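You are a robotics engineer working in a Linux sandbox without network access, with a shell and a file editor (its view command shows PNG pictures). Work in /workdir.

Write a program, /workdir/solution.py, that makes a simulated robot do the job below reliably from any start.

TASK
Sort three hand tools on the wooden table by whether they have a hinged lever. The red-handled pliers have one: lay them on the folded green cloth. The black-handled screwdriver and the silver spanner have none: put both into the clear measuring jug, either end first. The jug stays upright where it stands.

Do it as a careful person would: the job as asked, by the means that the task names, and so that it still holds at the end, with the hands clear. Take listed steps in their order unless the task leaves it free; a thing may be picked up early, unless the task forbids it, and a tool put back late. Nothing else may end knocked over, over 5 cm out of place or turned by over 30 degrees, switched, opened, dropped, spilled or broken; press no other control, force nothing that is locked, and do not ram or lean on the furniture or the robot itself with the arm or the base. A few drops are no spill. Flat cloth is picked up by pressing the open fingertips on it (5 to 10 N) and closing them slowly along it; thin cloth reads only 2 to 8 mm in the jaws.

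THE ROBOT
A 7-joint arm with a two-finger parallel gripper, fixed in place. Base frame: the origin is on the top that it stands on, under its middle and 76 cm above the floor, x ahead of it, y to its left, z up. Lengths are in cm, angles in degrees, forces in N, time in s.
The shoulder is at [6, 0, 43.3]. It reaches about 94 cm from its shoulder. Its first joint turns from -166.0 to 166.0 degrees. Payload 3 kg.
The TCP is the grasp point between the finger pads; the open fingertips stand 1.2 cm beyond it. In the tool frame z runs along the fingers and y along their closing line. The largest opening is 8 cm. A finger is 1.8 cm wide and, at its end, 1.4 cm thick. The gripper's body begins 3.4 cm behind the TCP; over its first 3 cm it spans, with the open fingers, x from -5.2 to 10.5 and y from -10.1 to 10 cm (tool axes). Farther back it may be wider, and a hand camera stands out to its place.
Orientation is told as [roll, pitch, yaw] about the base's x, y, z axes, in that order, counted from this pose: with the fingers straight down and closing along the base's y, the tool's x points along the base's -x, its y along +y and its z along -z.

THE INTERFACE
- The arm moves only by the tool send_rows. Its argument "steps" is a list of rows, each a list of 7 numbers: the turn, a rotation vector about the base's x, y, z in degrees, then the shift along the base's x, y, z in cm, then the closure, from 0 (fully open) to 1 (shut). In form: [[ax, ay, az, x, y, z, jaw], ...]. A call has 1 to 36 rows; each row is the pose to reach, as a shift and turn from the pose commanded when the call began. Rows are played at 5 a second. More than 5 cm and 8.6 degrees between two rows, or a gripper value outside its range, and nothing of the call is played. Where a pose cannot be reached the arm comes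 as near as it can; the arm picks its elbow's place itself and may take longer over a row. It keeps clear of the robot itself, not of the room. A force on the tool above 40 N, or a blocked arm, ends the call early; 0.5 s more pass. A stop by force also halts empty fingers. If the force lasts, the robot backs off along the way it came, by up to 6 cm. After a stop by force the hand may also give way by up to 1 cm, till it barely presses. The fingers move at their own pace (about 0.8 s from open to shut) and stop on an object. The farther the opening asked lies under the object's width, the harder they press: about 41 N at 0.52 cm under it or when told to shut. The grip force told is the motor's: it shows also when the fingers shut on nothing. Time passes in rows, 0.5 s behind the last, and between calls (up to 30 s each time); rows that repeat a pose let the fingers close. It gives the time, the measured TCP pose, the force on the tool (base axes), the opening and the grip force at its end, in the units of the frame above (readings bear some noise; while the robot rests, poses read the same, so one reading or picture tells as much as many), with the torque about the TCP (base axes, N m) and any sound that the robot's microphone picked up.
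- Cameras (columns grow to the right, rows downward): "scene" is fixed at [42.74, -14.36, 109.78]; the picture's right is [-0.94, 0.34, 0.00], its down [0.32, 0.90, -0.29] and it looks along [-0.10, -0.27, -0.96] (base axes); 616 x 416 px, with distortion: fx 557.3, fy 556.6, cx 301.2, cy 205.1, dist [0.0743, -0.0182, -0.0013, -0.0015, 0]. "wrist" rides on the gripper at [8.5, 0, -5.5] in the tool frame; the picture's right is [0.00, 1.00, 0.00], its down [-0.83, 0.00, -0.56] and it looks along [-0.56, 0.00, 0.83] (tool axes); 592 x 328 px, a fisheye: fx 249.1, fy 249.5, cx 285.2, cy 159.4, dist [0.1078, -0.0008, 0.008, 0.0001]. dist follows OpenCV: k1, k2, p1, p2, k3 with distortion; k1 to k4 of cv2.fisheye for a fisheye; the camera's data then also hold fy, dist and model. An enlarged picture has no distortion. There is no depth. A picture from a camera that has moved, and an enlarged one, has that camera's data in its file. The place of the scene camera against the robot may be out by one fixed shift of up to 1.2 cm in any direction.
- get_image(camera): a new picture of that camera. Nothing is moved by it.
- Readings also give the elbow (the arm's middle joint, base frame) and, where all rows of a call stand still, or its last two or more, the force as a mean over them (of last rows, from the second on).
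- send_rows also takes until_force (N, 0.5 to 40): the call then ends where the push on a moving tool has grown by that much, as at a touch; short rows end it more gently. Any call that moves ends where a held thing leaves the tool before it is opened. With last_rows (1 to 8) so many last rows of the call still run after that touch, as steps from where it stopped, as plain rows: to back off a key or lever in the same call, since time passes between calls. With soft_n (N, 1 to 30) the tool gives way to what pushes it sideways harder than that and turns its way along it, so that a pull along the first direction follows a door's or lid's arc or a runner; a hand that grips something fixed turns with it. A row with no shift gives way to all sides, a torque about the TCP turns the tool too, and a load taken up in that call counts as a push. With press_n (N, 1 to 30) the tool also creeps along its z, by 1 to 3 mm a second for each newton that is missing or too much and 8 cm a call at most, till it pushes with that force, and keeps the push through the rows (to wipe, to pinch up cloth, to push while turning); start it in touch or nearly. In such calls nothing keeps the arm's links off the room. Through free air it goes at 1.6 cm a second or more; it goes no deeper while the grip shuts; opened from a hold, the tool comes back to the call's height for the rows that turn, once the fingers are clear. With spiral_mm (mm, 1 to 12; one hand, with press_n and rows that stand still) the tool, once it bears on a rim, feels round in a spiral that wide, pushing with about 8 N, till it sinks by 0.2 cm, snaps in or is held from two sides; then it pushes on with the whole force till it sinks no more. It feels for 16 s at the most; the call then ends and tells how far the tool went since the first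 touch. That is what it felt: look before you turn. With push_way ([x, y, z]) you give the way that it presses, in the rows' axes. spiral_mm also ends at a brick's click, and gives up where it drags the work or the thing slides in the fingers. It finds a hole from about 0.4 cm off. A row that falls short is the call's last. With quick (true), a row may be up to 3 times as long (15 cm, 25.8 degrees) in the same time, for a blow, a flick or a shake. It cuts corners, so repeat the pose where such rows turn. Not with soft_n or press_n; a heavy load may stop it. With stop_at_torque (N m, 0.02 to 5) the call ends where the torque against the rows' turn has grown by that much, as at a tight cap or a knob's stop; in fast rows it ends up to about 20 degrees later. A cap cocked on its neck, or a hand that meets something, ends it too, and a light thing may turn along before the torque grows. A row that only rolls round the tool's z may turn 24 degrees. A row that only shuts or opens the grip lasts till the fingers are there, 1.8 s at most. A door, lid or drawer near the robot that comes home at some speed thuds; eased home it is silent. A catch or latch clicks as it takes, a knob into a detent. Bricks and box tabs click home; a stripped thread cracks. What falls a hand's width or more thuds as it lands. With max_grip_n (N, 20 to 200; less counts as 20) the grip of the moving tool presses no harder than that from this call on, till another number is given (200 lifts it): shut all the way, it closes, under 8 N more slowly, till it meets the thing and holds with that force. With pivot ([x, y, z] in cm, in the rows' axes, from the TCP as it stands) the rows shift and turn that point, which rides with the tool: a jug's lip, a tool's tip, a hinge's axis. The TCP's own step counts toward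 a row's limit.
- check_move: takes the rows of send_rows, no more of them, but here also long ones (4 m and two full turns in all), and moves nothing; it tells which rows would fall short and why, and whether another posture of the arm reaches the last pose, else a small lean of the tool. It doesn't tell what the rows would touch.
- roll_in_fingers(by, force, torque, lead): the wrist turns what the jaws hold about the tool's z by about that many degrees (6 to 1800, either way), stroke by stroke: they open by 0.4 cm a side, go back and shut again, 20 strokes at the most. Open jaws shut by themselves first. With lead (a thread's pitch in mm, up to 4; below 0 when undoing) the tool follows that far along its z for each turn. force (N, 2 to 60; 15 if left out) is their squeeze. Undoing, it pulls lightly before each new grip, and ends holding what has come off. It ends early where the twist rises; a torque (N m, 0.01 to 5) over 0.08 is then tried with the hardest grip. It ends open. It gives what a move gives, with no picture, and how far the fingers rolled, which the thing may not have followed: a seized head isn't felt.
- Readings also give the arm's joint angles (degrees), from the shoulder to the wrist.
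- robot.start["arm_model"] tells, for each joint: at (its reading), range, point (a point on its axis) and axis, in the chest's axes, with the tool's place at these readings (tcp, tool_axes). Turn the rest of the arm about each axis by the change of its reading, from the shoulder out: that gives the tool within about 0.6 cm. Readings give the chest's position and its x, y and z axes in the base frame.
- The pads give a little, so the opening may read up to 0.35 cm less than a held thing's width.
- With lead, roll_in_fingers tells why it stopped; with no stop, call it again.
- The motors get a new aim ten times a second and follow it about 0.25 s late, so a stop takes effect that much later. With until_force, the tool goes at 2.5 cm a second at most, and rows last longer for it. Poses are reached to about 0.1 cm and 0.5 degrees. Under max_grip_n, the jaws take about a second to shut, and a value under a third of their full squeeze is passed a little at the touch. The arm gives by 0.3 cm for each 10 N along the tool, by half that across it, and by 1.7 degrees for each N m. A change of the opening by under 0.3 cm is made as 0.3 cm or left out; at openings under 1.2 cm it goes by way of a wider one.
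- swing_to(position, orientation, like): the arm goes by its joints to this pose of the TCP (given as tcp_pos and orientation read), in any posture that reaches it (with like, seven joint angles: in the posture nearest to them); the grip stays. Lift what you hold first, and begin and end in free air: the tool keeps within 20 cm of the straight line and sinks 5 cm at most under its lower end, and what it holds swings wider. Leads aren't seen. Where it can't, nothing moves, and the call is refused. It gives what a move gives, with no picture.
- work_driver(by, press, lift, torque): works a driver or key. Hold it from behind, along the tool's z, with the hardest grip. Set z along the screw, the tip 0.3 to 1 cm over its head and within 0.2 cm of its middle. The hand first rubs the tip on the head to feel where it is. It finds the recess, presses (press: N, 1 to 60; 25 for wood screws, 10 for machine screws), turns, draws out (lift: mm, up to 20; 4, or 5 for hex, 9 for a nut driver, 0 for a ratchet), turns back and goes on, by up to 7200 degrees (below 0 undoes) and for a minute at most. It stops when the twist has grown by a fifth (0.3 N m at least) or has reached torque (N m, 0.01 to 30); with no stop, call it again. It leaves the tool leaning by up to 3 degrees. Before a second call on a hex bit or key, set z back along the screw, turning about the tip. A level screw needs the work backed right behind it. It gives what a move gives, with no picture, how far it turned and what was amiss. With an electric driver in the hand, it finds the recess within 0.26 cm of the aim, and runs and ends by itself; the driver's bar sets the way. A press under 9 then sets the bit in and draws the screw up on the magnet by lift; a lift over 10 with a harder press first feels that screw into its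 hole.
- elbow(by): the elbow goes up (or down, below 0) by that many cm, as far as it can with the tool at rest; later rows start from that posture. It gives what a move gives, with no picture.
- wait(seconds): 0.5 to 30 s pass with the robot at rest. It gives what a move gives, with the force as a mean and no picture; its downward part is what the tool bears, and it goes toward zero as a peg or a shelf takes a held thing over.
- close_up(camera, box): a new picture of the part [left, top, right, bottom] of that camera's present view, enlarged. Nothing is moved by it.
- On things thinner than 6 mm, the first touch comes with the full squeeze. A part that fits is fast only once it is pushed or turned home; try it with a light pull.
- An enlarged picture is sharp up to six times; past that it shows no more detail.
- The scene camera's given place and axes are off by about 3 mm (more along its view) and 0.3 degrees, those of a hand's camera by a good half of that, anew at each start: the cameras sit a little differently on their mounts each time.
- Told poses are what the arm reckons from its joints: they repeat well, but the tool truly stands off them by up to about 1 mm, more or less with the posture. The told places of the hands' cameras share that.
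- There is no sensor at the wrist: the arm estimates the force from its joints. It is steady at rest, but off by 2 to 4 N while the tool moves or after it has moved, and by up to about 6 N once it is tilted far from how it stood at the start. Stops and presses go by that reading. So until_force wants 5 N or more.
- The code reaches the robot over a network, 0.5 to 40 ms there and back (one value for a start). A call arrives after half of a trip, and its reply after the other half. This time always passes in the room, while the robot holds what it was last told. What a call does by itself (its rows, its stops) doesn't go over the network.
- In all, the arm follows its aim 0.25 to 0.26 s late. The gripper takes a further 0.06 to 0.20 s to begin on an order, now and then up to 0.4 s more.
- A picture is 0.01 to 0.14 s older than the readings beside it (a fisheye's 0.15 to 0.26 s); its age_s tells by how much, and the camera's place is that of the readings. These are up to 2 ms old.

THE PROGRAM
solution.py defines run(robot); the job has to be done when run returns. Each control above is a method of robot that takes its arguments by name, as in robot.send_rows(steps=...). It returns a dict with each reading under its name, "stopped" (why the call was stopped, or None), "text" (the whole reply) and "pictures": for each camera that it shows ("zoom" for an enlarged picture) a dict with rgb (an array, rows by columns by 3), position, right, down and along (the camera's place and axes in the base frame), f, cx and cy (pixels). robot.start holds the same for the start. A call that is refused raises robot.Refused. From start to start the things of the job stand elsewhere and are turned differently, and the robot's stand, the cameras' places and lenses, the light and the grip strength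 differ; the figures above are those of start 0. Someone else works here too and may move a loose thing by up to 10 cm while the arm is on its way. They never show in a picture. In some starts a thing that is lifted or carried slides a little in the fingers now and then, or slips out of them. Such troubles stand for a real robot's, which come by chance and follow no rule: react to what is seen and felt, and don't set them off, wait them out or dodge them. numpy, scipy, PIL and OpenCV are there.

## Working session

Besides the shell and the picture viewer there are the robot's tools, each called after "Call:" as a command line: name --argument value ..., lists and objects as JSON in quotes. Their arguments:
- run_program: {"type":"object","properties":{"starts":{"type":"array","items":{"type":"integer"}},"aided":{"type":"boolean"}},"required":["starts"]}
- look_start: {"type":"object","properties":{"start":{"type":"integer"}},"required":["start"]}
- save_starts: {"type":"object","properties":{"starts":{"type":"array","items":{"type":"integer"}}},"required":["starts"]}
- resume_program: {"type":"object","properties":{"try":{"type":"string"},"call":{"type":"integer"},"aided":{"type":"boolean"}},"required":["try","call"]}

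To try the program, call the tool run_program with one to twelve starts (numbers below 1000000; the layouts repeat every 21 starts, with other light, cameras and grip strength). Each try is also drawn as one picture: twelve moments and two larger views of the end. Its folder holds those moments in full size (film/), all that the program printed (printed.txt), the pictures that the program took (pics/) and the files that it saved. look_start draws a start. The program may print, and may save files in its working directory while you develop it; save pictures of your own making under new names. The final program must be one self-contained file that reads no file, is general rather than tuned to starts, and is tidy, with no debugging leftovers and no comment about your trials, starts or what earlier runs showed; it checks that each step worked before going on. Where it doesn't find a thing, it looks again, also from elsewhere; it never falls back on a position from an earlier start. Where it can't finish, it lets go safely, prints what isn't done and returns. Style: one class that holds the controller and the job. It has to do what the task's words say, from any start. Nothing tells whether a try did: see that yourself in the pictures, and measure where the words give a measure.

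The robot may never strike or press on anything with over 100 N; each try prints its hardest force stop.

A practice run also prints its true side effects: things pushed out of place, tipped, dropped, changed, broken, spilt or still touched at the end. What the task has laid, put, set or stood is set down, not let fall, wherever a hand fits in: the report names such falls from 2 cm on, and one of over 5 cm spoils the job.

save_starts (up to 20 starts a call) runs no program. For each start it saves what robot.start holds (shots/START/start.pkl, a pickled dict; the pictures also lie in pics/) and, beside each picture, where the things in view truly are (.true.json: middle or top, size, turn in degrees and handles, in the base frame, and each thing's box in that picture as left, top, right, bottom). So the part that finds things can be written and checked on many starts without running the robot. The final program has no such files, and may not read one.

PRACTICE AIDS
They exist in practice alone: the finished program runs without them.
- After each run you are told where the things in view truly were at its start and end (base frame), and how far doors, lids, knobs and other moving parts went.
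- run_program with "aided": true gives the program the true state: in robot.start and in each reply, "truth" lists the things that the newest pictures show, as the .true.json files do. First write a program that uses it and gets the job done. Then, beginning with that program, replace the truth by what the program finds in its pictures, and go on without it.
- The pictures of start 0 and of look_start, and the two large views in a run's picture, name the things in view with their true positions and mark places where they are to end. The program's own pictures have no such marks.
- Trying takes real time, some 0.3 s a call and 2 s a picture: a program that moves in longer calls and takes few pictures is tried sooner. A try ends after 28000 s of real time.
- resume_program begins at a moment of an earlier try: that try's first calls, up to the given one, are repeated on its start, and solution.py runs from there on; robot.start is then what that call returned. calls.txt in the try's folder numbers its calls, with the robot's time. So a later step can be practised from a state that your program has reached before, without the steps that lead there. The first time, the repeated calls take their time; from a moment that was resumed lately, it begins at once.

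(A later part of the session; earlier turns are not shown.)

```bash
cd /workdir; cat dev/src/30_class.py
```

```text
class ToolSorter:
    """The controller and the job."""

    def __init__(self, robot):
        self.robot = robot
        self.reading = robot.start
        self.position, self.axes = self.measured_pose()
        self.opening = MAX_OPENING
        model = robot.start["arm_model"]
        self.model = {key: np.array(value, float) for key, value in model.items()}
        self.shoulder = self.model["point"][0] + robot.start["chest position"]
        self.low_limits, self.high_limits = (self.model["range"] + [8, -8]).T.copy()
        self.low_limits[[1, 3]] = -50, 33
        self.mid_roll = self.model["range"][6].mean()
        self.camera_place = (robot.start["pictures"]["wrist"]["position"] - self.position) @ self.axes
        self.camera_errors = [0.0]
        self.table_tones = {"scene": [], "wrist": []}
        scene = robot.start["pictures"]["scene"]
        self.middle = scene["position"] - scene["along"] * scene["position"][2] / scene["along"][2]
        self.things = {}
        self.handle_yaw = None
        self.spread = 0.0
        self.jug_contents, self.jug_snags = {}, []
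        self.relocations = Counter()
        self.surveyed, self.handled, self.delivered, self.done = set(), set(), set(), set()
        self.missed_holds, self.alarms, self.unclear = [], [], set()
        self.held = None
        self.seen_free = np.zeros(GRID_SHAPE, bool)
        self.seen_blocked = np.zeros(GRID_SHAPE, bool)
        self.bare_table = np.zeros(GRID_SHAPE[:2], bool)
        self.clutter_distance = np.full(GRID_SHAPE, 50.0, np.float32)

    # ------------------------------------------------------------------ the arm's kinematics

    def forward(self, joints):
        """For postures (n, 7): the TCP, the hand's axes, and a point and the axis of each joint."""
        axes = np.tile(np.eye(3), (len(joints), 1, 1))
        shift = np.tile(np.array(self.robot.start["chest position"], float), (len(joints), 1))
        pivots, directions = [], []
        for point, axis, change in zip(self.model["point"], unit(self.model["axis"]),
                                       (joints - self.model["at"]).T):
            pivots.append(axes @ point + shift)
            directions.append(axes @ axis)
            axes = axes @ turn(axis, change)
            shift = pivots[-1] - axes @ point
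        hand = Rotation.from_matrix(self.model["tool_axes"].T).as_matrix()
        return axes @ self.model["tcp"] + shift, axes @ hand, np.stack(pivots, 1), np.stack(directions, 1)

    def refine(self, joints, position, axes, rounds=40):
        """Postures near the given ones for these hand poses, and whether each reaches its pose."""
        joints = np.clip(joints, self.low_limits, self.high_limits)
        for done in range(rounds + 1):
            tcp, hand, pivots, directions = self.forward(joints)
            twist = Rotation.from_matrix(axes @ hand.swapaxes(1, 2)).as_rotvec()
            error = np.hstack([position - tcp, 25 * twist])
            size = np.linalg.norm(error, axis=1, keepdims=True)
            if done == rounds:
                return joints, size[:, 0] < 0.1
            error *= np.minimum(1, 12 / (size + 1e-9))
            jacobian = np.concatenate([np.cross(directions, tcp[:, None] - pivots), 25 * directions], 2)
            wish = np.zeros_like(joints)
            if done < rounds - 10:
                wish[:, 2] = -0.2 * np.radians(joints[:, 2])
            free = np.ones_like(joints)
            for _ in range(2):
                usable = jacobian * free[..., None]
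                rest = error - np.einsum("nj,nji->ni", wish, usable)
                weights = np.linalg.solve(usable.swapaxes(1, 2) @ usable + 2 * np.eye(6), rest[..., None])
                step = np.degrees(wish * free + (usable @ weights)[..., 0])
                free *= ~((joints <= self.low_limits) & (step < 0) | (joints >= self.high_limits) & (step > 0))
            joints = np.clip(joints + step, self.low_limits, self.high_limits)

    def wrist_roll(self, position, axes, near):
        """The angle of the last joint, the one nearest to `near`, once the hand is set upright."""
        return near + wrap(bearing(position - self.shoulder) - yaw_and_swing(axes)[0] - near)

    def present_roll(self):
        return self.wrist_roll(self.position, self.axes, self.joints[4] + self.joints[6])

    def upright(self, position, roll):
        """The axes of the upright hand at a position, for an angle of the last joint."""
        return aim(bearing(position - self.shoulder) - roll, 0.0)

    def postures(self, position, axes):
        """The posture in which the upright hand tilts into each pose, and its cost (infinite if none).

        A posture costs more the more it is twisted and the closer it comes to a joint's limit.
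        """
        offset = position - 21 * axes[:, :, 2] - self.shoulder
        stretch = np.clip(np.hypot(offset[:, 0], offset[:, 1]), 20, 72)
        roll = self.wrist_roll(position, axes, self.mid_roll)
        joints = np.zeros((len(position), 7))
        joints[:, 0], joints[:, 5], joints[:, 6] = bearing(offset), 55, roll
        joints[:, 1], joints[:, 3] = 1.3 * stretch - 35, 190 - 1.6 * stretch
        joints, reached = self.refine(joints, position, axes)
        slack = np.minimum(joints - self.low_limits, self.high_limits - joints)
        cost = (((roll - self.mid_roll) / 160) ** 4 + (joints[:, 2] / 60) ** 2 + (joints[:, 4] / 140) ** 2
                + np.clip(1 - joints[:, 5] / 25, 0, 1) + 0.6 * (np.maximum(0, 1 - slack / 12) ** 2).sum(1))
        within_roll = np.minimum(np.abs(roll - self.mid_roll), np.abs(joints[:, 6] - self.mid_roll) + 12) < 153
        possible = reached & within_roll & (self.arm_clearance(joints) > 1.0)
        return joints, np.where(possible, cost, np.inf)

    # ------------------------------------------------------------------ room to move

    def cloth_margin(self, points):
        """How far inside the cloth's edge points lie, as seen from above."""
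        if "cloth" not in self.things:
            return np.full(points.shape[:-1], -np.inf)
        position, axes = frame_of(self.things["cloth"])
        return (SIZES["cloth"][:2] - np.abs((points - position) @ axes)[..., :2]).min(-1)

    def resting_frame(self, name, poses):
        """Position and axes of a thing at these poses; a tool lies higher on the cloth."""
        position, axes = frame_of(poses)
        if name in TOOLS:
            position = position + SIZES["cloth"][2] * UP * (self.cloth_margin(position) > 0)[..., None]
        return position, axes

    def widening(self, name, x):
        """How much farther than in their shut state the pliers' sides lie out, at a place along them."""
        return abs(x - HINGE) * np.tan(np.radians(self.spread) / 2) if name == "pliers" else 0.0

    def thing_distance(self, name, points):
        """Distance of points from a thing. An unseen handle of the jug counts as all round it."""
        position, axes = self.resting_frame(name, self.things[name])
        if name != "jug":
            length, width, height = SIZES[name]
            width += self.widening(name, -length)
            return box_distance((points - position) @ axes, (-length, -width, -5), (length, width, height))
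        local = (points - position) @ turn(UP, self.handle_yaw or 0)
        section = np.stack([np.hypot(local[..., 0], local[..., 1]), np.zeros(local.shape[:-1]), local[..., 2]], -1)
        local = section if self.handle_yaw is None else local
        return np.min([box_distance(section, (-JUG_RIM, -9, -5), (JUG_RIM, 9, JUG_HEIGHT - 3)),
                       box_distance(section, (JUG_RIM - 0.3, -9, 0), (JUG_RIM, 9, JUG_HEIGHT)),
                       box_distance(np.abs(local), (JUG_RIM, -2, 10), (JUG_SPOUT, 2, JUG_HEIGHT)),
                       box_distance(local, (JUG_FOOT, -1.6, -5), (JUG_HANDLE, 1.6, JUG_HANDLE_TOP))]
                      + [np.linalg.norm(points - position - top, axis=-1) - BALLS[tool][-1, 2]
                         for tool, top in self.jug_contents.items()], 0)

    def clearance(self, points, ignore=()):
        """Distance of points from the clutter, the stand and the known things; not from the table."""
        flat = points.reshape(-1, 3)
        distance = ndimage.map_coordinates(self.clutter_distance, (flat - GRID_LOW).T, order=1, mode="nearest")
        near = flat[:, 0] < STAND_BOXES[0][1][0] + 12
        for low, high in STAND_BOXES:
            distance[near] = np.minimum(distance[near], box_distance(flat[near], low, high))
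        for name, pose in self.things.items():
            near = (np.abs(flat[:, 0] - pose[0]) < 22) & (np.abs(flat[:, 1] - pose[1]) < 22)
            if name not in ignore:
                distance[near] = np.minimum(distance[near], self.thing_distance(name, flat[near]))
        return distance.reshape(points.shape[:-1])

    def arm_clearance(self, joints):
        """How far the elbow, forearm and wrist stay from everything, the robot's column included."""
        tcp, hand, pivots, directions = self.forward(joints)
        elbow, wrist, along = pivots[:, 3], pivots[:, 4], hand[:, :, 2]
        # Near the wrist the forearm bulges out along the sixth joint's axis.
        centres = np.stack([elbow + (wrist - elbow) * part + aside * directions[:, 5] for part, aside
                            in ((0, 0), (0.3, 0), (0.55, 6), (0.8, 0), (0.8, 8), (1, 0), (1, 7.5))]
                           + [tcp - along * back for back in (14, 21, 27)], 1)
        distance = np.minimum(self.clearance(centres), centres[..., 2])
        column = centres[:, 3:] - self.shoulder
        column[..., 2] = np.maximum(column[..., 2], 0)
        distance[:, 3:] = np.minimum(distance[:, 3:], np.linalg.norm(column, axis=-1) - 10)
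        return (distance - [11, 9, 7.5, 7, 7, 7, 7, 5, 5.5, 5.5]).min(1)

    def table_room(self, points, ignore=()):
        """How far the table is bare round the place under each point."""
        cells = np.moveaxis(np.indices(GRID_SHAPE[:2] + (1,))[..., 0], 0, -1) + GRID_LOW
        bare = ndimage.binary_closing(self.bare_table, np.ones((9, 9))) & (self.clearance(cells, ignore) > 0)
        return ndimage.map_coordinates(ndimage.distance_transform_edt(bare),
                                       np.moveaxis((points - GRID_LOW)[..., :2], -1, 0), order=1)

    # ------------------------------------------------------------------ moving

    @staticmethod
    def require(condition, trouble):
        """End the present step, which the job then takes up afresh, unless a condition holds."""
        if not condition:
            raise RuntimeError(trouble)

    @property
    def joints(self):
        return np.array(self.reading["joint angles"], float)

    def measured_pose(self):
        turned = Rotation.from_euler("xyz", self.reading["orientation"], degrees=True).as_matrix()
        return np.array(self.reading["tcp_pos"], float), turned @ FINGERS_DOWN

    def rows(self, positions, axes):
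        turns = Rotation.from_matrix(axes @ self.axes.T).as_rotvec(degrees=True)
        for k in range(1, len(turns)):
            # Past half a turn the vector goes on growing; flipped, it would mean the long way round.
            if np.linalg.norm(turns[k] - turns[k - 1]) > 180:
                turns[k] -= 360 * unit(turns[k])
        closure = np.full(len(turns), 1 - self.opening / MAX_OPENING)
        return np.column_stack([turns, positions - self.position, closure]).tolist()

    def follow(self, positions, axes, pace, **options):
        """Go through hand poses at `pace` cm a row, starting and ending softly; True on arrival."""
        positions = np.vstack([self.position, positions])
        axes = np.concatenate([self.axes[None], np.broadcast_to(axes, (len(positions) - 1, 3, 3))])
        turns = Rotation.from_matrix(axes)
        steps = (turns[1:] * turns[:-1].inv()).as_rotvec()
        lengths = np.maximum(np.linalg.norm(np.diff(positions, axis=0), axis=1),
                             32 * np.linalg.norm(steps, axis=1)) + 1e-6
        marks = np.concatenate([[0], np.cumsum(lengths)])
        for begin, end in itertools.pairwise(np.linspace(0, marks[-1], int(marks[-1] / pace / 30) + 2)):
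            count = int(np.ceil((end - begin) / pace)) + 2
            speeds = np.minimum(np.minimum(np.arange(count), np.arange(count)[::-1]) + 1, 2.5)
            parts = np.append(np.cumsum(speeds) / speeds.sum(), [1.0, 1.0])
            place = np.interp(begin + parts * (end - begin), marks, np.arange(len(marks)))
            leg = np.minimum(place.astype(int), len(steps) - 1)
            part = (place - leg)[:, None]
            way = positions[leg] * (1 - part) + positions[leg + 1] * part
            way_axes = (Rotation.from_rotvec(steps[leg] * part) * turns[leg]).as_matrix()
            self.reading = self.robot.send_rows(steps=self.rows(way, way_axes), **options)
            position, hand = self.measured_pose()
            cut_short = self.reading["stopped"] or "out of reach" in self.reading["text"]
            self.position, self.axes = (position, hand) if cut_short else (way[-1], way_axes[-1])
            self.check_grip()
            turned = Rotation.from_matrix(hand @ way_axes[-1].T).magnitude()
            if self.reading["stopped"] or np.linalg.norm(position - way[-1]) > 0.6 or turned > 0.04:
                return False
        return True

    def shift(self, by, pace=3.0, **options):
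        return self.follow(self.position + by, self.axes, pace, **options)

    def set_opening(self, opening):
        """Move the fingers and wait for them; gives the gap that is left. If they catch, the hand eases up."""
        self.opening = opening
        for _ in range(3):
            target = self.position + 0.05 * UP * bool(self.reading["stopped"])
            self.reading = self.robot.send_rows(steps=self.rows(target[None], self.axes[None]) * 7)
            if not self.reading["stopped"]:
                self.position = target
                break
            self.position, self.axes = self.measured_pose()
        return self.reading["finger_gap"]

    def check_grip(self):
        """Notice when the held tool is gone, to be looked for below, or sits otherwise between the fingers."""
        if self.held and abs(self.reading["finger_gap"] - self.held.width) > 0.6:
            gap = self.set_opening(0.0)
            if gap < 0.15:
                raise RuntimeError(f"the {self.release()} slipped out of the fingers")
            self.held = self.held._replace(width=gap)
            raise RuntimeError(f"the {self.held.name} shifted in the fingers")

    def release(self):
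        """Note that the held tool lies about where the hand has it now; gives its name."""
        hold, self.held = self.held, None
        centre = self.position + self.axes @ hold.position
        self.things[hold.name] = np.append(centre[:2], bearing(self.axes @ hold.axes[:, 0]))
        self.surveyed.discard(hold.name)
        self.handled.add(hold.name)
        self.missed_holds = [key for key in self.missed_holds if key[0] != hold.name]
        return hold.name

    def body_points(self, hold=None):
        """Points on the hand and on a tool in it (the held one by default), in the tool frame."""
        hold = hold or self.held
        if hold is None:
            return hand_points(max(self.opening, self.reading["finger_gap"]), 3.0)
        return np.vstack([hand_points(hold.opening, 3.0), placed(tool_points(hold.name), hold.position, hold.axes)])

    def playable(self, positions, axes):
        """Whether the robot says that it can follow these hand poses from where it is."""
        try:
            answer = self.robot.check_move(steps=self.rows(positions, axes))
        except self.robot.Refused:
            return False
        return not answer["text"].startswith("would fall short")

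    def glide(self, position, axes, then=()):
        """Go to a hand pose, rising over what stands in the way; True on arrival.

        Nothing moves unless the arm can make the whole way, and go on through the points `then`.
        """
        parts = np.linspace(0, 1, 29)[:, None]
        way = self.position + (position - self.position) * parts
        rolls = np.interp(parts[:, 0], [0, 1], [self.present_roll(), self.wrist_roll(position, axes, self.mid_roll)])
        swings = yaw_and_swing(self.axes)[1] * (1 - parts) + yaw_and_swing(axes)[1] * parts
        way_axes = Rotation.from_rotvec(swings).as_matrix() @ self.upright(way, rolls)
        points = placed(self.body_points(), way, way_axes)
        lifts = np.arange(0, 36, 2.0)
        room = np.array([np.minimum(self.clearance(points + UP * lift), points[..., 2] + lift - 1).min(1)
                         for lift in lifts])
        free = room > np.minimum(4.0, np.minimum(room[0, 0] + 20 * parts, room[0, -1] + 20 * (1 - parts))).T - 0.1
        lift = (lifts[free.argmax(0)] * np.maximum(0, 1 - (3 * (parts - parts.T)) ** 2)).max(1)
        way = np.vstack([way + lift[:, None] * UP, position, *then])
        way_axes = np.concatenate([way_axes, [axes] * (1 + len(then))])
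        if not (free.any(0).all() and self.playable(way, way_axes)):
            return False
        count = len(parts) + 1
        return self.follow(way[:count], way_axes[:count], 2.8 if self.held else 4.0)

    def turning_place(self, move):
        """Where the upright hand is to turn on its way to a move; with a tool, low over bare table."""
        depth = self.body_points()[:, 2].max()
        lowest = 6 if self.held else np.clip(max(self.position[2], move.way[-1][2]) - depth, 24, 45)
        reaches, yaws, heights = combinations(np.arange(46 if self.held else 58, 67, 4), np.arange(-140, 141, 5),
                                              lowest + np.arange(0, 25, 6))
        feet = self.shoulder * [1, 1, 0] + reaches[:, None] * heading(yaws) + heights[:, None] * UP
        sweep = feet[:, None] + np.vstack([size * heading(np.arange(0, 360, 30)) for size in (4, 9, 14)])
        costs = heights + np.where(self.clearance(sweep).min(1) > 4, 0, 1000)
        offset = self.held.position if self.held else np.zeros(3)
        for end in (self.position + self.axes @ offset, move.way[-1] + move.axes @ offset):
            risk = 0.0
            if self.held:
                under = np.concatenate([np.linspace(feet, end, 12, axis=1), sweep[:, 12:24]], 1)
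                risk = (np.maximum(0, 1 - self.table_room(under) / 14) ** 2).reshape(-1, 2, 12).mean(2)
                risk, costs = risk[:, 0], costs + 60 * risk[:, 1]
            costs = costs + np.linalg.norm((feet - end)[:, :2], axis=1) * (1 + 6 * risk)
        return feet[costs.argmin()] + depth * UP

    def reach(self, moves):
        """Travel to the outer end of the first move that the arm can make; gives its index or None.

        The hand is set upright, turned, and only then tilted, so that the wrist never has to flip.
        """
        if not moves:
            return None
        place = self.turning_place(moves[0])
        roll_limits = self.mid_roll - 138, self.mid_roll + 138
        axes = self.upright(place, np.clip(self.present_roll(), *roll_limits))
        if not self.glide(place, axes):
            self.require(not self.reading["stopped"], "the arm met something on its way")
            self.shift(6 * UP)
            self.straighten_arm()
            self.require(self.glide(place + 6 * UP, axes), "the arm found no way on")
        if np.abs(self.joints[[2, 4]]).max() > 20:
            self.straighten_arm()
        place = self.position
        for index, move in enumerate(moves[:8]):
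            roll = np.clip(self.wrist_roll(move.way[-1], move.axes, self.mid_roll), *roll_limits)
            if (self.glide(place, self.upright(place, roll))
                    and self.glide(move.way[-1], move.axes, [*move.way[-2::-1], move.position])):
                return index
            self.require(not self.reading["stopped"], "the arm met something on its way")
        return None

    def straighten_arm(self):
        """Bring the elbow back into the arm's upright plane; from far off that takes a swing high up."""
        try:
            if abs(self.joints[2]) > 70 and not self.held:
                self.shift(UP * max(0.0, 48 - self.position[2]))
                plain = self.postures(self.position[None], self.axes[None])[0][0]
                self.reading = self.robot.swing_to(position=self.reading["tcp_pos"], like=plain.tolist(),
                                                   orientation=self.reading["orientation"])
            else:
                self.reading = self.robot.elbow(by=30)
        except self.robot.Refused:
            return
        self.position, self.axes = self.measured_pose()
        self.check_grip()

    def travel_to_best(self, positions, axes, costs):
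        """Go to the cheapest of these hand poses that can be reached; True on arrival."""
        moves = self.best_moves(costs, positions, axes, positions[:, None])
        return self.reach([move for _, move in moves]) is not None

    # ------------------------------------------------------------------ looking

    def picture(self, camera):
        if camera == "wrist":
            self.reading = self.robot.wait(seconds=0.5)
            self.position, self.axes = self.measured_pose()
            self.check_grip()
        return self.develop(self.robot.get_image(camera=camera)["pictures"][camera], camera)

    def arm_parts(self):
        """Points round each link of the arm."""
        tcp, hand, pivots, _ = (values[0] for values in self.forward(self.joints[None]))
        chain = [self.shoulder * [1, 1, 0], self.shoulder, pivots[3], pivots[4],
                 tcp - 24 * hand[:, 2], tcp - 8 * hand[:, 2]]
        ball = 9 * unit(box_skin(-np.ones(3), np.ones(3), 0.5))
        return [np.vstack([start + ball, end + ball]) for start, end in itertools.pairwise(chain)]

    def develop(self, picture, camera):
        """A picture with its log colours added, and its tones as they differ from the table's.

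        It is left blank where it shows the robot, and the wrist camera's place is set right.
        """
        colour = cv2.GaussianBlur(np.log(picture["rgb"].astype(np.float32) + 12), (0, 0), 0.6)
        view = dict(picture, colour=colour)
        if camera == "wrist":
            hand, gap = self.measured_pose(), self.reading["finger_gap"]
            if not self.held:
                self.camera_errors.append(camera_error(view, *hand, gap))
            view["position"] = view["position"] + view["down"] * np.nanmedian(self.camera_errors)
            robot = [placed(box_skin(low, high, 0.5), *hand) for low, high in hand_boxes(gap) if high[0] < 2.5]
        else:
            robot = self.arm_parts()
        colour[silhouette(view, robot)] = np.nan
        # Each camera has its own colour cast.
        tone, seen = colour @ TO_TONE, self.table_tones[camera]
        work_area = sample(tone, project(view, table_grid(self.middle, 40, 1.0)))
        if np.isfinite(work_area).mean() > 0.25:
            seen.append(table_tone(work_area, GREYISH_BROWN, (0.25, 0.08, 0.07)))
        table = table_tone(tone[::2, ::2], np.median(seen or [GREYISH_BROWN], axis=0), (0.08, 0.07))
        return dict(view, tone=tone - table)

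    def hover_over(self, target, distance=48.0):
        """Bring the wrist camera over a point, looking down at it past the fingers."""
        outward = bearing(target - self.shoulder)
        slants, yaws = combinations([0, 12, 24, 36], np.arange(-180, 180, 30))
        axes = turn(heading(outward - 90), slants) @ aim(outward + yaws, -26.0)
        sight = axes @ (turn([0, -1, 0], 26.0) @ UP)
        positions = target - distance * sight - axes @ self.camera_place
        room = self.clearance(placed(self.body_points(), positions, axes)).min(1)
        return self.travel_to_best(positions, axes, np.where(room > 4, slants / 25, np.inf))

    def stereo_pictures(self, view):
        """A wrist picture just taken and two more, from the corners of a level triangle."""
        views = [view]
        outward = bearing(self.position - self.shoulder)
        if np.linalg.norm((self.position - self.shoulder)[:2]) > 50:
            outward += 180
        for yaw in (outward + 35, outward - 90):
            self.shift(heading(yaw) * 11, pace=4.0)
            views.append(self.picture("wrist"))
        return views

    def map_clutter(self, views, centre, reach=45.0, step=0.25):
        """Add what three wrist pictures show of the heights round a centre to the clutter map."""
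        first = views[0]
        ground = table_grid(centre, reach, step)
        pixels = project(first, ground)
        heights = surface_heights(views, ground, step)
        woods = [wooden(view["tone"]).astype(np.float32) for view in views]
        wood = sample(woods[0], pixels) > 0.5
        coarse = ground[::4, ::4]
        rays = along_rays(first, coarse, np.arange(0.5, 30)[:, None, None])
        modelled = np.min([self.thing_distance(name, rays) for name in self.things]
                          + [box_distance(rays, *STAND_BOXES[0]),
                             np.linalg.norm((rays - self.shoulder)[..., :2], axis=-1) - 12], axis=(0, 1)) < 0.8
        modelled = cv2.resize(np.uint8(modelled), heights.shape, interpolation=cv2.INTER_NEAREST) > 0
        shown = np.isfinite(sample(first["tone"], pixels)[..., 0] + heights)
        solid = ndimage.binary_opening(~wood & ~modelled & shown, np.ones((5, 5)))
        # Thin and see-through parts match badly, so a tall reading spreads over all that hangs on it.
        tall = ndimage.grey_opening(np.where(solid & (heights > 5), heights, 0), 5)
        for _ in range(int(6 / step)):
            tall = np.where(tall > 0, tall, ndimage.grey_dilation(tall, 5) * solid)
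        level = np.maximum((np.clip(np.nan_to_num(heights), 0, 3) + 0.7) * solid, tall)
        level = np.where(shown & ~modelled, level, np.nan).astype(np.float32)

        low = np.maximum(np.append(np.round(centre[:2] - reach), 0) - GRID_LOW, 0).astype(int)
        part = np.s_[low[0]:low[0] + int(2 * reach), low[1]:low[1] + int(2 * reach), :34]
        cells = np.moveaxis(np.indices(GRID_SHAPE)[(slice(None), *part)], 0, -1) + GRID_LOW
        feet = first["position"] + (cells - first["position"]) * (
            first["position"][2] / np.maximum(first["position"][2] - cells[..., 2:], 1))
        spots = np.float32((feet - ground[0, 0])[..., :2] / step)
        surface = sample(level, spots)
        # Low things may have been moved, so there the newest look counts.
        renewed = (cells[..., 2] < 4) & (sample(np.float32(shown), spots) > 0.99)
        self.seen_blocked[part] &= ~renewed
        self.seen_free[part] &= ~renewed
        self.seen_blocked[part] |= cells[..., 2] < surface - 0.3
        self.seen_free[part] |= cells[..., 2] > surface + 4.0 * (surface > 0.3) - 0.3
        for view, mask in zip(views, woods):
            table = mask * (cv2.blur(np.nan_to_num(view["tone"][..., 2]), (7, 7)) < 0.11)
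            self.bare_table[part[:2]] |= sample(table, project(view, cells[:, :, 0])) > 0.99
            self.seen_free[part] |= (sample(mask, project(view, cells)) > 0.99) & (cells[..., 2] > 4)
        occupied = self.seen_blocked & ~self.seen_free
        if occupied.any():
            self.clutter_distance = ndimage.distance_transform_edt(~occupied).astype(np.float32) - 0.5
```

```bash
cd /workdir; cat dev/src/40_plan.py
```

```text
    # ------------------------------------------------------------------ planning

    def crowding(self, points, ignore=()):
        """The cost of having each set of points (n, m, 3) near other things; infinite if too near."""
        room = (self.clearance(points, ignore) - np.clip(0.3 + 0.1 * points[..., 2], 0.3, 1.2)).min(-1)
        return np.where((room > 0) & (points[..., 2].min(-1) > -0.5), np.maximum(0, 1 - room / 2.5) ** 2, np.inf)

    def best_moves(self, costs, positions, axes, ways, keep=400):
        """Those of the cheaper hand poses that the arm reaches, as (index, move), best first."""
        order = np.argsort(costs)[:keep]
        order = order[np.isfinite(costs[order])]
        if not len(order):
            return []
        joints, posture_costs = self.postures(positions[order], axes[order])
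        reached = self.refine(joints, ways[order, -1], axes[order], 15)[1]
        totals = np.where(reached, costs[order] + posture_costs, np.inf)
        return [(order[k], Move(totals[k], positions[order[k]], axes[order[k]], ways[order[k]]))
                for k in np.argsort(totals) if np.isfinite(totals[k])]

    def hand_on(self, hold, poses):
        """The hand's positions and axes when the tool that it holds lies at these poses."""
        position, axes = self.resting_frame(hold.name, poses)
        axes = axes @ hold.axes.T
        return position - axes @ hold.position, axes

    def holds(self, name, use):
        """The ways to take hold of a tool on the table for a use, with their costs.

        To hold it upright the fingers slant toward its far end, and the camera looks along it.
        """
        for x, width, cost in GRIPS[use][name]:
            if use == "upright":
                turns = [(180 * (x < 0), tilt, abs(tilt + 37) / 25) for tilt in (-43, -37, -31)]
            elif use == "flat":
                turns = [(side, tilt, abs(tilt) / 45) for side in (0, 180) for tilt in (-35, -18, 0, 18)]
            else:
                turns = [(side + skew, tilt, abs(tilt) / 45 + abs(skew) / 25)
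                         for side in (0, 180) for skew in (0, -20, 20) for tilt in (-47, -35, -18, 0, 18, 30)]
            for (yaw, tilt, extra), spare in itertools.product(turns, (2.6, 1.4)):
                span = width + 2 * self.widening(name, x) + abs(wrap(yaw, 180)) / 25
                axes, opening = aim(yaw, tilt), min(span + spare, MAX_OPENING)
                # For the spanner's thin ring the fingertips go right down to the table.
                height = 0.1 * (name != "spanner" or use != "upright") - (hand_points(opening, 30) @ axes[2]).min()
                if opening > span + 0.8:
                    yield (cost + extra + (2.6 + span - opening) / 2,
                           Hold(name, -np.array([x, 0, height]) @ axes, axes.T, width, opening))
        if use == "slide":
            yield from self.rakes(name)

    def rakes(self, name):
        """Holds with both fingertips on one side of a tool, with their costs."""
        for (x, face, opening), side, yaw, tilt in itertools.product(RAKES[name], (1, -1), (90, -90),
                                                                     (-28, -20, 0, 20, 28)):
            axes = aim(yaw, tilt)
            points = hand_points(opening, 0.4) @ axes.T
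            height = 0.1 - points[:, 2].min()
            fingers = points[(points[:, 2] + height < SIZES[name][2]) & (np.abs(points[:, 1]) < 3)]
            y = side * (face + np.sign(face) * self.widening(name, x) + 0.45 - (side * fingers[:, 1]).min())
            yield (1.0 + abs(tilt) / 45 + (face < 0),
                   Hold(name, -np.array([x, y, height]) @ axes, axes.T, opening, opening, -side * np.eye(3)[1]))

    @staticmethod
    def grip_key(hold):
        """What tells one way of holding a tool from another, whatever the opening."""
        return hold.name, *(hold.position @ hold.axes)[:2].round(1), hold.axes.tobytes()

    def grasps(self, name, use):
        """The holds in which a tool can be taken where it lies, each with its move, best first."""
        pose = self.things[name]
        ignore = [name, "cloth"] if self.cloth_margin(pose) > 0 else [name]
        options = [(cost + 2 * self.missed_holds.count(self.grip_key(hold)), hold) for cost, hold in self.holds(name, use)
                   if self.missed_holds.count(self.grip_key(hold)) < 2]
        if not options:
            return []
        costs, holds = zip(*options)
        positions, axes = map(np.array, zip(*[self.hand_on(hold, pose) for hold in holds]))
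        descents = positions[:, None] + LOOK_HEIGHT * UP * [[0], [0.5], [1]]
        costs = np.array(costs) + [self.crowding(placed(hand_points(hold.opening), descent, hand), ignore).max()
                                   for hold, descent, hand in zip(holds, descents, axes)]
        return [(holds[index], move) for index, move in self.best_moves(costs, positions, axes, descents[:, 2:])]

    def cloth_moves(self, hold):
        """Moves that lay the pliers on the cloth; under the robot's stand they slide in level."""
        centre, cloth_axes = frame_of(self.things["cloth"])
        x, y, yaws = combinations(np.arange(-3, 3.1, 1.5), np.arange(-3, 3.1, 1.5), np.arange(0, 360, 15))
        poses = self.things["cloth"] + np.stack([x, y, yaws], -1) @ cloth_axes.T
        overhang = -self.cloth_margin(placed(tool_points("pliers"), *frame_of(poses))).min(1)
        costs = 0.5 * np.maximum(overhang, 0) ** 2 + 0.06 * (x ** 2 + y ** 2)
        cheap = np.argsort(costs)[:300]
        positions, axes = self.hand_on(hold, poses[cheap])
        body = self.body_points(hold)
        outward = unit(centre - np.clip(centre, *np.array(STAND_BOXES[0]) * [1, 1, 0]) + 1e-3 * heading(0))
        moves = []
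        for slide in (0, 4, 8, 12):
            ways = positions[:, None] + slide * outward + UP * [[1.2], [LOOK_HEIGHT]]
            crowding = np.max([self.crowding(placed(body, position, axes), ["pliers", "cloth"])
                               for position in (positions, ways[:, 0], ways.mean(1), ways[:, 1])], 0)
            moves += [move for _, move in self.best_moves(costs[cheap] + crowding + slide / 12, positions, axes, ways)]
            if any(move.cost < 1.5 + slide / 12 for move in moves):
                break
        return sorted(moves, key=lambda move: move.cost)

    def jug_obstacles(self):
        """Balls (x, y, z, radius) in the jug, counted from its foot, that a tool has to pass.

        The lower end of a tool in it may have stayed near the middle or slid on to the far wall.
        """
        balls = [np.append(snag, 1.0) for snag in self.jug_snags]
        for (tool, top), back in itertools.product(self.jug_contents.items(), (-0.5, 2.0, 4.5)):
            along = unit(top + back * unit(top * [1, 1, 0]) - JUG_FLOOR * UP)
            balls += [np.append(top - (BALLS[tool][-1, 0] - x) * along, radius) for x, _, radius in BALLS[tool]]
        return np.reshape(balls, (-1, 4))

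    @staticmethod
    def lower_end(hold):
        """The held tool's far end and the direction toward it, in the tool frame."""
        length, _, height = SIZES[hold.name]
        along = hold.axes[:, 0] * np.sign(hold.position @ hold.axes[:, 0])
        return hold.position + length * along + height / 2 * hold.axes[:, 2], along

    def jug_moves(self, hold):
        """Moves that stand the tool in the jug on its far end, clear of what is in it already."""
        tip, along = self.lower_end(hold)
        centre, balls = self.things["jug"] * [1, 1, 0], BALLS[hold.name]
        spots = np.vstack([np.zeros(3)] + [size * heading(np.arange(0, 360, 30)) for size in (1.2, 2.2, 3.0)])
        yaws, leans, picks = combinations(np.arange(-105, 106, 15), [-6, 0, 6, 12], np.arange(len(spots)))
        axes = aim(yaws + bearing(centre - self.shoulder), np.degrees(np.arctan2(along[0], along[2])) + leans)
        # The tool goes in along its own length, through one point of the jug's mouth.
        down = axes @ along
        mouths, slopes = spots[picks] + JUG_HEIGHT * UP, (down / down[:, 2:])[:, None]
        tips = mouths + slopes[:, 0] * (JUG_FLOOR - JUG_HEIGHT)
        inside = tips[:, None] - balls[:, :1] * down[:, None] + balls[:, 1:2] * axes[:, None, :, 1]
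        entering = inside + slopes * (JUG_HEIGHT - inside[..., 2:])
        walls = np.interp(inside[..., 2], [0, JUG_HEIGHT], [JUG_FOOT, JUG_RIM])
        # Brushing the wall does less harm than meeting the rim.
        margin = np.minimum(JUG_RIM - 0.3 - np.linalg.norm(entering[..., :2], axis=-1),
                            walls + 0.3 - np.linalg.norm(inside[..., :2], axis=-1))
        margin = (margin - balls[:, 2]).min(1)
        costs = np.where(margin > 1.2, np.maximum(0, 4 - margin) ** 2 / 8, np.inf)
        obstacles = self.jug_obstacles()
        passing = inside[:, :, None] + slopes[:, None] * np.maximum(obstacles[:, 2] - inside[..., 2:], 0)[..., None]
        gaps = np.linalg.norm(passing - obstacles[:, :3], axis=-1) - obstacles[:, 3] - balls[:, 2:]
        costs += 1.5 * np.maximum(0, 1.5 - gaps.min((1, 2), initial=np.inf)) ** 2
        some, moves = np.flatnonzero(np.isfinite(costs)), []
        ways = centre + mouths - axes @ tip - 3.5 * down
        # If the hand cannot come down all the way, the tool is let go just over the jug's floor.
        for short in (0.0, 0.9, 1.7, 2.8):
            positions = (centre + tips - axes @ tip - short * down)[some]
            crowding = self.crowding(placed(hand_points(hold.opening, 3.0), positions, axes[some]), [hold.name])
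            moves += self.best_moves(costs[some] + crowding + short ** 2, positions, axes[some], ways[some, None])
            if any(move.cost < 2.5 + short for _, move in moves):
                break
        return sorted((move for _, move in moves), key=lambda move: move.cost)

    def table_costs(self, hold, poses, use):
        """The cost of leaving a tool at these poses on the table, to take it again for a use."""
        name = hold.name
        spine = placed(np.outer([-1, -0.5, 0, 0.5, 1], [SIZES[name][0], 0, 0]), *frame_of(poses))
        room = self.table_room(spine, [name]).min(1)
        distance = np.linalg.norm((poses - self.things.get(name, self.position))[:, :2], axis=1)
        costs = (np.maximum(0, 8 - room) / 4 + distance / 50
                 + ((np.linalg.norm((poses - self.shoulder)[:, :2], axis=1) - 57) / 14) ** 2)
        costs[room < SIZES[name][1] + 1] = np.inf
        costs[np.argsort(costs)[500:]] = np.inf
        some = np.isfinite(costs)
        if some.any():
            costs[some] += self.crowding(placed(self.body_points(hold), *self.hand_on(hold, poses[some])), [name])
            later = min(self.holds(name, use), key=lambda entry: entry[0])[1]
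            positions, axes = self.hand_on(later, poses[some])
            trouble = 2 * self.crowding(placed(hand_points(MAX_OPENING, 3.0), positions, axes), [name])
            costs[some] += np.minimum(trouble + self.postures(positions, axes)[1], 8)
        return costs

    def table_moves(self, hold):
        """Moves that lay the tool on the bare table, where it can be taken up in a better way."""
        poses = np.stack(combinations(np.arange(-20.0, 90, 5), np.arange(-80, 81, 5), np.arange(0, 360, 30)), -1)
        costs = self.table_costs(hold, poses, FINAL_USE[hold.name])
        positions, axes = self.hand_on(hold, poses)
        return [move for _, move in self.best_moves(costs, positions, axes, positions[:, None] + 6 * UP)]

    def slide_moves(self, hold):
        """Moves that slide the tool straight over the table to where there is more room for it."""
        start = self.things[hold.name]
        lengths, yaws = combinations([5, 9, 13, 17], np.arange(0, 360, 15))
        shifts = lengths[:, None] * heading(yaws)
        costs = self.table_costs(hold, start + shifts, "flat")
        if hold.push is not None:
            costs[heading(yaws - start[2]) @ hold.push < 0.9] = np.inf
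        body = self.body_points(hold._replace(opening=hold.width))
        room = [self.clearance(placed(body, *self.hand_on(hold, start + part * shifts)), [hold.name]).min(1)
                for part in (0, 0.25, 0.5, 0.75)]
        costs[np.min(room, 0) < np.minimum(room[0], 1.5) - 0.2] = np.inf
        positions, axes = self.hand_on(hold, start + shifts)
        return [move for _, move in self.best_moves(costs, positions, axes, positions[:, None] + 6 * UP)]

    def final_moves(self, hold):
        return self.cloth_moves(hold) if hold.name == "pliers" else self.jug_moves(hold)

    def plan(self, name, use, endings):
        """Grasps for a use from which there are `endings` (moves for a hold), the best pair first."""
        rated, ends = [], {}
        for hold, move in self.grasps(name, use):
            key = self.grip_key(hold)
            if key not in ends and len(ends) < 10 and not (len(rated) > 2 and move.cost > rated[0][0] - 1):
                ends[key] = min((end.cost for end in endings(hold)), default=np.inf)
            if np.isfinite(ends.get(key, np.inf)):
                rated = sorted(rated + [(move.cost + ends[key], hold, move)], key=lambda entry: entry[0])
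        return [entry[1:] for entry in rated]
```

```bash
cd /workdir; cat dev/src/50_job.py
```

```text
    # ------------------------------------------------------------------ finding the things

    def prepared(self, view, name, pose=None):
        """A picture made ready for finding a thing: blank where it shows another in the hand.

        For a tool the cloth shows as table, and gives the level if the pose is on it.
        """
        tone, level = view["tone"].copy(), 0.0
        if name in TOOLS and "cloth" in self.things:
            cloth = silhouette(view, [placed(1.1 * tool_points("cloth"), *frame_of(self.things["cloth"]))])
            tone[cloth & (tone @ GREEN > 0.5)] = 0.0
            level = 0.0 if pose is None else self.resting_frame(name, pose)[0][2]
        if self.held and self.held.name != name:
            parts = [placed(part, self.held.position, self.held.axes) for part in tool_parts(self.held.name)]
            tone[silhouette(view, [placed(part, *self.measured_pose()) for part in parts])] = np.nan
        return dict(view, tone=tone, position=view["position"] - level * UP)

    def spot(self, name, view, centre, reach, extra=0.0):
        """Look for a thing round a centre in a picture, and note its pose if it scores `extra` over a sure find."""
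        found = candidates(self.prepared(view, name), name, centre, reach)
        if not found or found[0][0] < SURE[name] + extra:
            return False
        self.note(name, sharpen(self.prepared(view, name, found[0][1]), name, found[0][1]))
        return True

    def confirm(self, name, view):
        """Whether a near picture shows a thing, at least in part, where it was; its pose is made exact."""
        before = np.append(self.things[name], self.spread * (name == "pliers"))
        near = self.prepared(view, name, before)
        score = polish(near, name, before, 0.5, partly=True)[1]
        if not self.spot(name, view, before, 14, extra=max(0.0, score + 0.1 - SURE[name])):
            if score < SURE_NEAR[name]:
                self.surveyed.discard(name)
                return False
            self.note(name, sharpen(near, name, before))
        return is_near(self.things[name], before, 1.5, np.inf if name == "jug" else 8)

    def note(self, name, pose):
        if name == "jug" and not is_near(pose, self.things.get(name), 2.0):
            self.handle_yaw = None
        if name == "pliers":
            self.spread = abs(pose[3])
        self.things[name] = pose[:3]

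    def moved_things(self, names):
        """Those of these things that the scene camera newly shows away from their places."""
        view = self.picture("scene")
        moved = set()
        for name in self.things.keys() & names:
            pose = self.things[name]
            found = candidates(self.prepared(view, name), name, pose, 14)
            there = [score for score, other in found if is_near(other, pose, 2.5)]
            if found and found[0][0] > max([SURE[name]] + there) + 0.05:
                # What has raised an alarm once and is still there has been looked into.
                if not any(is_near(found[0][1], other, 1.5) for other in self.alarms):
                    self.alarms.append(found[0][1])
                    moved.add(name)
        return moved

    def park(self, side):
        """Raise the hand and bring it near the stand, turned aside from the scene camera's view."""
        yaws = np.arange(-180, 180, 30)
        position = self.shoulder + 42 * heading(bearing(self.middle - self.shoulder) + side) + 12 * UP
        return self.travel_to_best(np.tile(position, (len(yaws), 1)), aim(yaws, 0.0), np.zeros(len(yaws)))

    def leads(self, name):
        """Places to look for a thing: where it was, what the scene camera suggests, then all over."""
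        if name in self.things:
            yield self.things[name]
        for side in (None, -45, 45):
            if side is None or self.park(side):
                view = self.prepared(self.picture("scene"), name)
                for score, pose in candidates(view, name, self.middle, SEARCH_REACH)[:2]:
                    if score > SURE[name] - 0.1:
                        yield pose
        for place in self.middle + 27 * heading(np.arange(0, 360, 60)):
            if np.linalg.norm((place - self.shoulder)[:2]) > 25:
                yield place

    def look_for(self, name, place, extra=0.0):
        """Look down on a place, and follow up if a thing shows near it; gives the picture over it, or None."""
        for _ in range(3):
            if not self.hover_over(frame_of(place)[0]):
                break
            view = self.picture("wrist")
            known = name not in TOOLS and place is self.things.get(name)
            if not (self.spot(name, view, place, 14 if known else 26, extra) or known and self.confirm(name, view)):
                break
            if is_near(self.things[name], place, 7):
                return view
            place = self.things[name]
        return None

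    def find(self, name):
        """Bring the wrist camera over a thing; gives the picture that shows it, or None."""
        tried = []
        for place in self.leads(name):
            if not any(is_near(place, other, 6) for other in tried):
                tried.append(place)
                if view := self.look_for(name, place):
                    return view
        # A thing that lies awkwardly shows less clearly, so the likeliest place gets a second look.
        view = None if name in self.delivered else self.look_for(name, tried[0], -0.08)
        if view is None:
            self.things.pop(name, None)
        return view

    def survey(self, name):
        """Find a thing and map what stands round it; True if it was found."""
        view = self.find(name)
        if view:
            for other, pose in self.things.items():
                if other != name and is_near(pose, self.things[name], 30):
                    self.spot(other, view, pose, 18, extra=0.12)
            views = self.stereo_pictures(view)
            self.map_clutter(views, self.things[name])
            if name == "jug":
                self.handle_yaw = handle_yaw(views, self.things[name])
        self.surveyed.add(name)
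        return view is not None

    def in_place(self, name):
        """Look whether a tool is where it belongs."""
        view = self.find(GOALS[name])
        if view is None:
            return False
        if name == "pliers":
            return (self.spot(name, view, self.things["cloth"], 14)
                    and self.cloth_margin(placed(tool_points(name), *frame_of(self.things[name]))).min() > -2.5)
        tools = {name, *self.jug_contents}
        outside = {tool for tool in tools if self.spot(tool, view, self.things["jug"], 26, extra=0.04)}
        views = self.stereo_pictures(view)
        for tool in tools:
            score, top = standing_tool(views, tool, self.things["jug"])
            if tool in outside:
                self.jug_contents.pop(tool, None)
                self.done.discard(tool)
            elif score > SURE_IN_JUG[tool]:
                self.jug_contents[tool] = top
                self.things.pop(tool, None)
        return name in self.jug_contents

    # ------------------------------------------------------------------ handling the tools

    def doubted_before(self, name):
        """Note that a near look disagrees with the survey of a thing; True if the last one did too."""
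        before = name in self.unclear
        self.unclear.add(name)
        return before

    def take(self, name, grasps):
        """Grip a tool in the first hold that the arm reaches, looking at it again on the way down."""
        self.opening = max(hold.opening for hold, _ in grasps[:8])
        index = self.reach([move for _, move in grasps])
        if index is None:
            self.missed_holds += {self.grip_key(hold) for hold, _ in grasps[:8]}
            raise RuntimeError(f"the arm did not reach the {name}")
        hold = grasps[index][0]
        self.opening = hold.opening
        surveyed = self.things[name]
        if not self.confirm(name, self.picture("wrist")):
            if not (self.doubted_before(name) and is_near(self.things[name], surveyed, 2.5)):
                raise RuntimeError(f"the {name} did not show where it was seen before")
            self.things[name] = surveyed
        self.unclear.discard(name)
        self.delivered.discard(name)
        position, axes = self.hand_on(hold, self.things[name])
        self.follow(position + 4 * UP, axes, 2.5)
        if not self.follow(position, axes, 1.0, until_force=TOUCH):
            self.shift(0.1 * UP)
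        # A finger may come down on the edge of the cloth.
        allowed = 0.6 + SIZES["cloth"][2] * (-5 < self.cloth_margin(position) < 5)
        if self.reading["tcp_pos"][2] < position[2] + allowed:
            gap = self.set_opening(0.0 if hold.push is None else hold.opening)
            if abs(gap - hold.width) < 0.15 * hold.width + 0.25:
                self.held = hold._replace(width=gap)
                return
            if name == "spanner" and 0.25 < gap < 1.0:
                self.tip_over(hold.opening)
                self.surveyed.discard(name)
                raise RuntimeError("the spanner stood on its edge and was tipped over")
        self.set_opening(hold.opening)
        self.shift(LOOK_HEIGHT * UP, 2.0)
        self.missed_holds.append(self.grip_key(hold))
        self.surveyed.discard(name)
        raise RuntimeError(f"the fingers did not get the {name}")

    def tip_over(self, opening):
        """Push over what stands on its edge between the fingers, with one fingertip and toward the freer side."""
        self.set_opening(opening)
        self.shift(1.3 * UP, 1.0)
        sides = np.outer([-1, 1], self.axes[:, 1]) * (opening / 2 + 1.3)
        room = self.clearance(placed(self.body_points(), self.position + sides, self.axes), ["spanner"]).min(1)
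        self.shift(sides[room.argmax()], 1.0, until_force=TOUCH)
        self.shift(LOOK_HEIGHT * UP, 2.0)

    def check_hold(self, view):
        """See how a tool with a handle sits in the fingers, and note it if it has slid or pivoted."""
        hold, (position, hand) = self.held, self.measured_pose()
        slides, sags, pivots = combinations(np.arange(-3, 3.1, 0.5), [-1, -0.5, 0, 0.5], np.arange(-60, 61, 4))
        turned = turn([0, 1, 0], pivots)
        offsets = hold.position + slides[:, None] * hold.axes[:, 0] + sags[:, None] * hold.axes[:, 2]
        offsets, axes = (turned @ offsets[..., None])[..., 0], turned @ hold.axes
        scores = match(self.prepared(view, hold.name), hold.name, position + offsets @ hand.T, hand @ axes,
                       0.3, 0.5, partly=True)
        changes = np.abs(slides) / 3 + np.abs(sags) + np.abs(pivots) / 50
        best = np.argmax(scores - 0.15 * changes - 0.08 * (changes > 0))
        if scores[best] > SURE[hold.name]:
            self.held = hold._replace(position=offsets[best], axes=axes[best])

    def let_go(self, way):
        """Open the fingers and leave along a way."""
        opening = self.held.opening
        self.release()
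        self.set_opening(opening)
        self.follow(way, self.axes, 2.0)

    def back_out(self, move):
        """Leave again by what is left of a move's way."""
        self.follow(move.way[move.way[:, 2] > self.position[2] - 0.5], move.axes, 2.0)

    def lower(self, move):
        """From the outer end of a move, lower the held tool until it rests; gives how far short that is."""
        if not self.follow(np.vstack([move.way[-2::-1], move.position]), move.axes, 1.0, until_force=TOUCH):
            self.shift(0.2 * UP)
        return np.linalg.norm(self.measured_pose()[0] - move.position)

    def carry(self, moves):
        """Carry the held tool to the outer end of the first of these moves that the arm can make."""
        index = self.reach(moves)
        self.require(index is not None, f"no way was found to set the {self.held.name} down")
        return moves[index]

    def lay_on_table(self):
        move = self.carry(self.table_moves(self.held))
        self.lower(move)
        self.let_go(move.way)

    def still_there(self, goal):
        """Look whether the cloth or the jug is where it is expected, and how the tool sits in the hand.

        If it shows nowhere, the step ends for a new survey; after that the survey is trusted.
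        """
        view = self.picture("wrist")
        if self.held.name != "spanner":
            self.check_hold(view)
        found = self.confirm(goal, view)
        if goal in self.surveyed:
            return found
        self.require(self.doubted_before(goal), f"the {goal} did not show where it was seen before")
        self.surveyed.add(goal)
        return True

    def line_up(self):
        """From close by, go to the outer end of a move that takes the held tool to its place."""
        moves = self.final_moves(self.held)
        yaw = yaw_and_swing(self.axes)[0]
        moves.sort(key=lambda move: move.cost + abs(wrap(yaw_and_swing(move.axes)[0] - yaw)) / 40)
        for move in moves[:12]:
            if self.glide(move.way[-1], move.axes, [*move.way[-2::-1], move.position]):
                return move
        return self.carry(moves)

    def deliver(self):
        """Bring the held tool down on the cloth or into the jug, and let it go."""
        name, goal = self.held.name, GOALS[self.held.name]
        for attempt in range(5):
            if goal == "jug":
                self.face_jug()
            else:
                self.carry(self.cloth_moves(self.held))
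            if not self.still_there(goal):
                continue
            move = self.line_up()
            if self.moved_things([goal]):
                continue
            if self.lower(move) > 2.3:
                if goal == "jug":
                    tip = self.position + self.axes @ self.lower_end(self.held)[0]
                    self.jug_snags.append(tip - self.things["jug"] * [1, 1, 0])
            elif not self.moved_things([goal]):
                self.let_go(move.way)
                self.delivered.add(name)
                self.jug_snags.clear()
                return
            self.back_out(move)
            if attempt:
                break
        self.surveyed.discard(goal)
        raise RuntimeError(f"the {name} could not be set down at the {goal}")

    def face_jug(self):
        """Carry the tool up to the jug, with the hand still so steep that the camera sees the jug."""
        moves = self.jug_moves(self.held)
        self.require(moves, f"no way was found to stand the {self.held.name} in the jug")
        yaw, above = yaw_and_swing(moves[0].axes)[0], moves[0].way[-1]
        tilts, backs = combinations([0, 10, 20, 30], [0, 5, 10])
        positions = (above - 0.4 * tilts[:, None] * heading(yaw)
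                     - backs[:, None] * heading(bearing(above - self.shoulder)))
        looks = self.best_moves(tilts / 30 + backs / 10, positions, aim(yaw, tilts), positions[:, None])
        self.carry([move for _, move in looks])

    def slide(self):
        """Slide the tool over the table and leave it there, however it may shift in the fingers."""
        moves = self.slide_moves(self.held)[:8]
        move = next((move for move in moves if self.playable(move.position[None], move.axes[None])), None)
        hold, self.held = self.held, None
        if move:
            self.follow(move.position, move.axes, 1.0, until_force=2 * TOUCH)
        self.held = hold
        self.let_go(self.position + LOOK_HEIGHT * UP)

    # ------------------------------------------------------------------ the job

    def advance(self, name, use):
        """Take a tool for a use and bring it to its place or to a better spot; False if it can't be taken."""
        final = use == "deliver"
        grip, endings, finish = {"deliver": (FINAL_USE[name], self.final_moves, self.deliver),
                                 "lay aside": ("flat", self.table_moves, self.lay_on_table),
                                 "slide": ("slide", self.slide_moves, self.slide)}[use]
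        grasps = self.plan(name, grip, endings) if final or self.relocations[name] < MAX_RELOCATIONS else []
        if not grasps:
            return False
        self.take(name, grasps)
        self.relocations[name] += not final
        if use != "slide":
            del self.things[name]
            self.shift(5 * UP, 1.5)
        finish()
        return True

    def step(self):
        """Clear up after the last step and check it, then take the next; False if there is none."""
        if self.held:
            self.lay_on_table()
        moved = self.moved_things(SURE.keys() - self.jug_contents.keys())
        self.surveyed -= moved
        self.handled |= {name for name in self.done if name in moved}
        for name in TOOLS:
            if name in self.handled:
                self.done.discard(name)
                # Pliers that have merely fallen on the cloth are still to be laid down.
                if (is_near(self.things[name], self.things.get(GOALS[name]), 18)
                        and (name != "pliers" or name in self.delivered) and self.in_place(name)):
                    self.done.add(name)
                self.handled.remove(name)
        left = [name for name in TOOLS if name not in self.done]
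        needed = list(dict.fromkeys([GOALS[name] for name in left[::-1]] + left[::-1]))
        for name in needed:
            if name not in self.surveyed:
                self.survey(name)
        left = [name for name in left if {name, GOALS[name]} <= self.things.keys()]
        return any(self.advance(name, use) for name, use in ORDER if name in left)

    def withdraw(self):
        """Leave the hand empty and well above everything; a tool still held is set down where it is."""
        try:
            if self.held:
                self.shift(-UP * self.position[2], 1.0, until_force=TOUCH)
                self.let_go(self.position + LOOK_HEIGHT * UP)
            self.shift(UP * max(0.0, 30 - self.position[2]))
        except (RuntimeError, self.robot.Refused) as trouble:
            print(f"While withdrawing: {trouble}.")

    def run(self):
        self.shift(UP * max(0.0, 48 - self.position[2]))
        view = self.picture("scene")
        for name in SURE:
            found = candidates(view, name, self.middle, SEARCH_REACH)
            if found and found[0][0] > SURE[name]:
                self.note(name, found[0][1])
        fresh_looks = 1
        for _ in range(MAX_STEPS):
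            try:
                if not self.step():
                    if len(self.done) == len(TOOLS) or not fresh_looks:
                        break
                    fresh_looks -= 1
                    self.surveyed.clear()
                    self.missed_holds.clear()
            except (RuntimeError, self.robot.Refused) as trouble:
                print(f"Starting this step afresh: {trouble}.")
        self.withdraw()
        for name in TOOLS:
            if name not in self.done:
                print(f"Not done: the {name} could not be brought to the {GOALS[name]}.")
```

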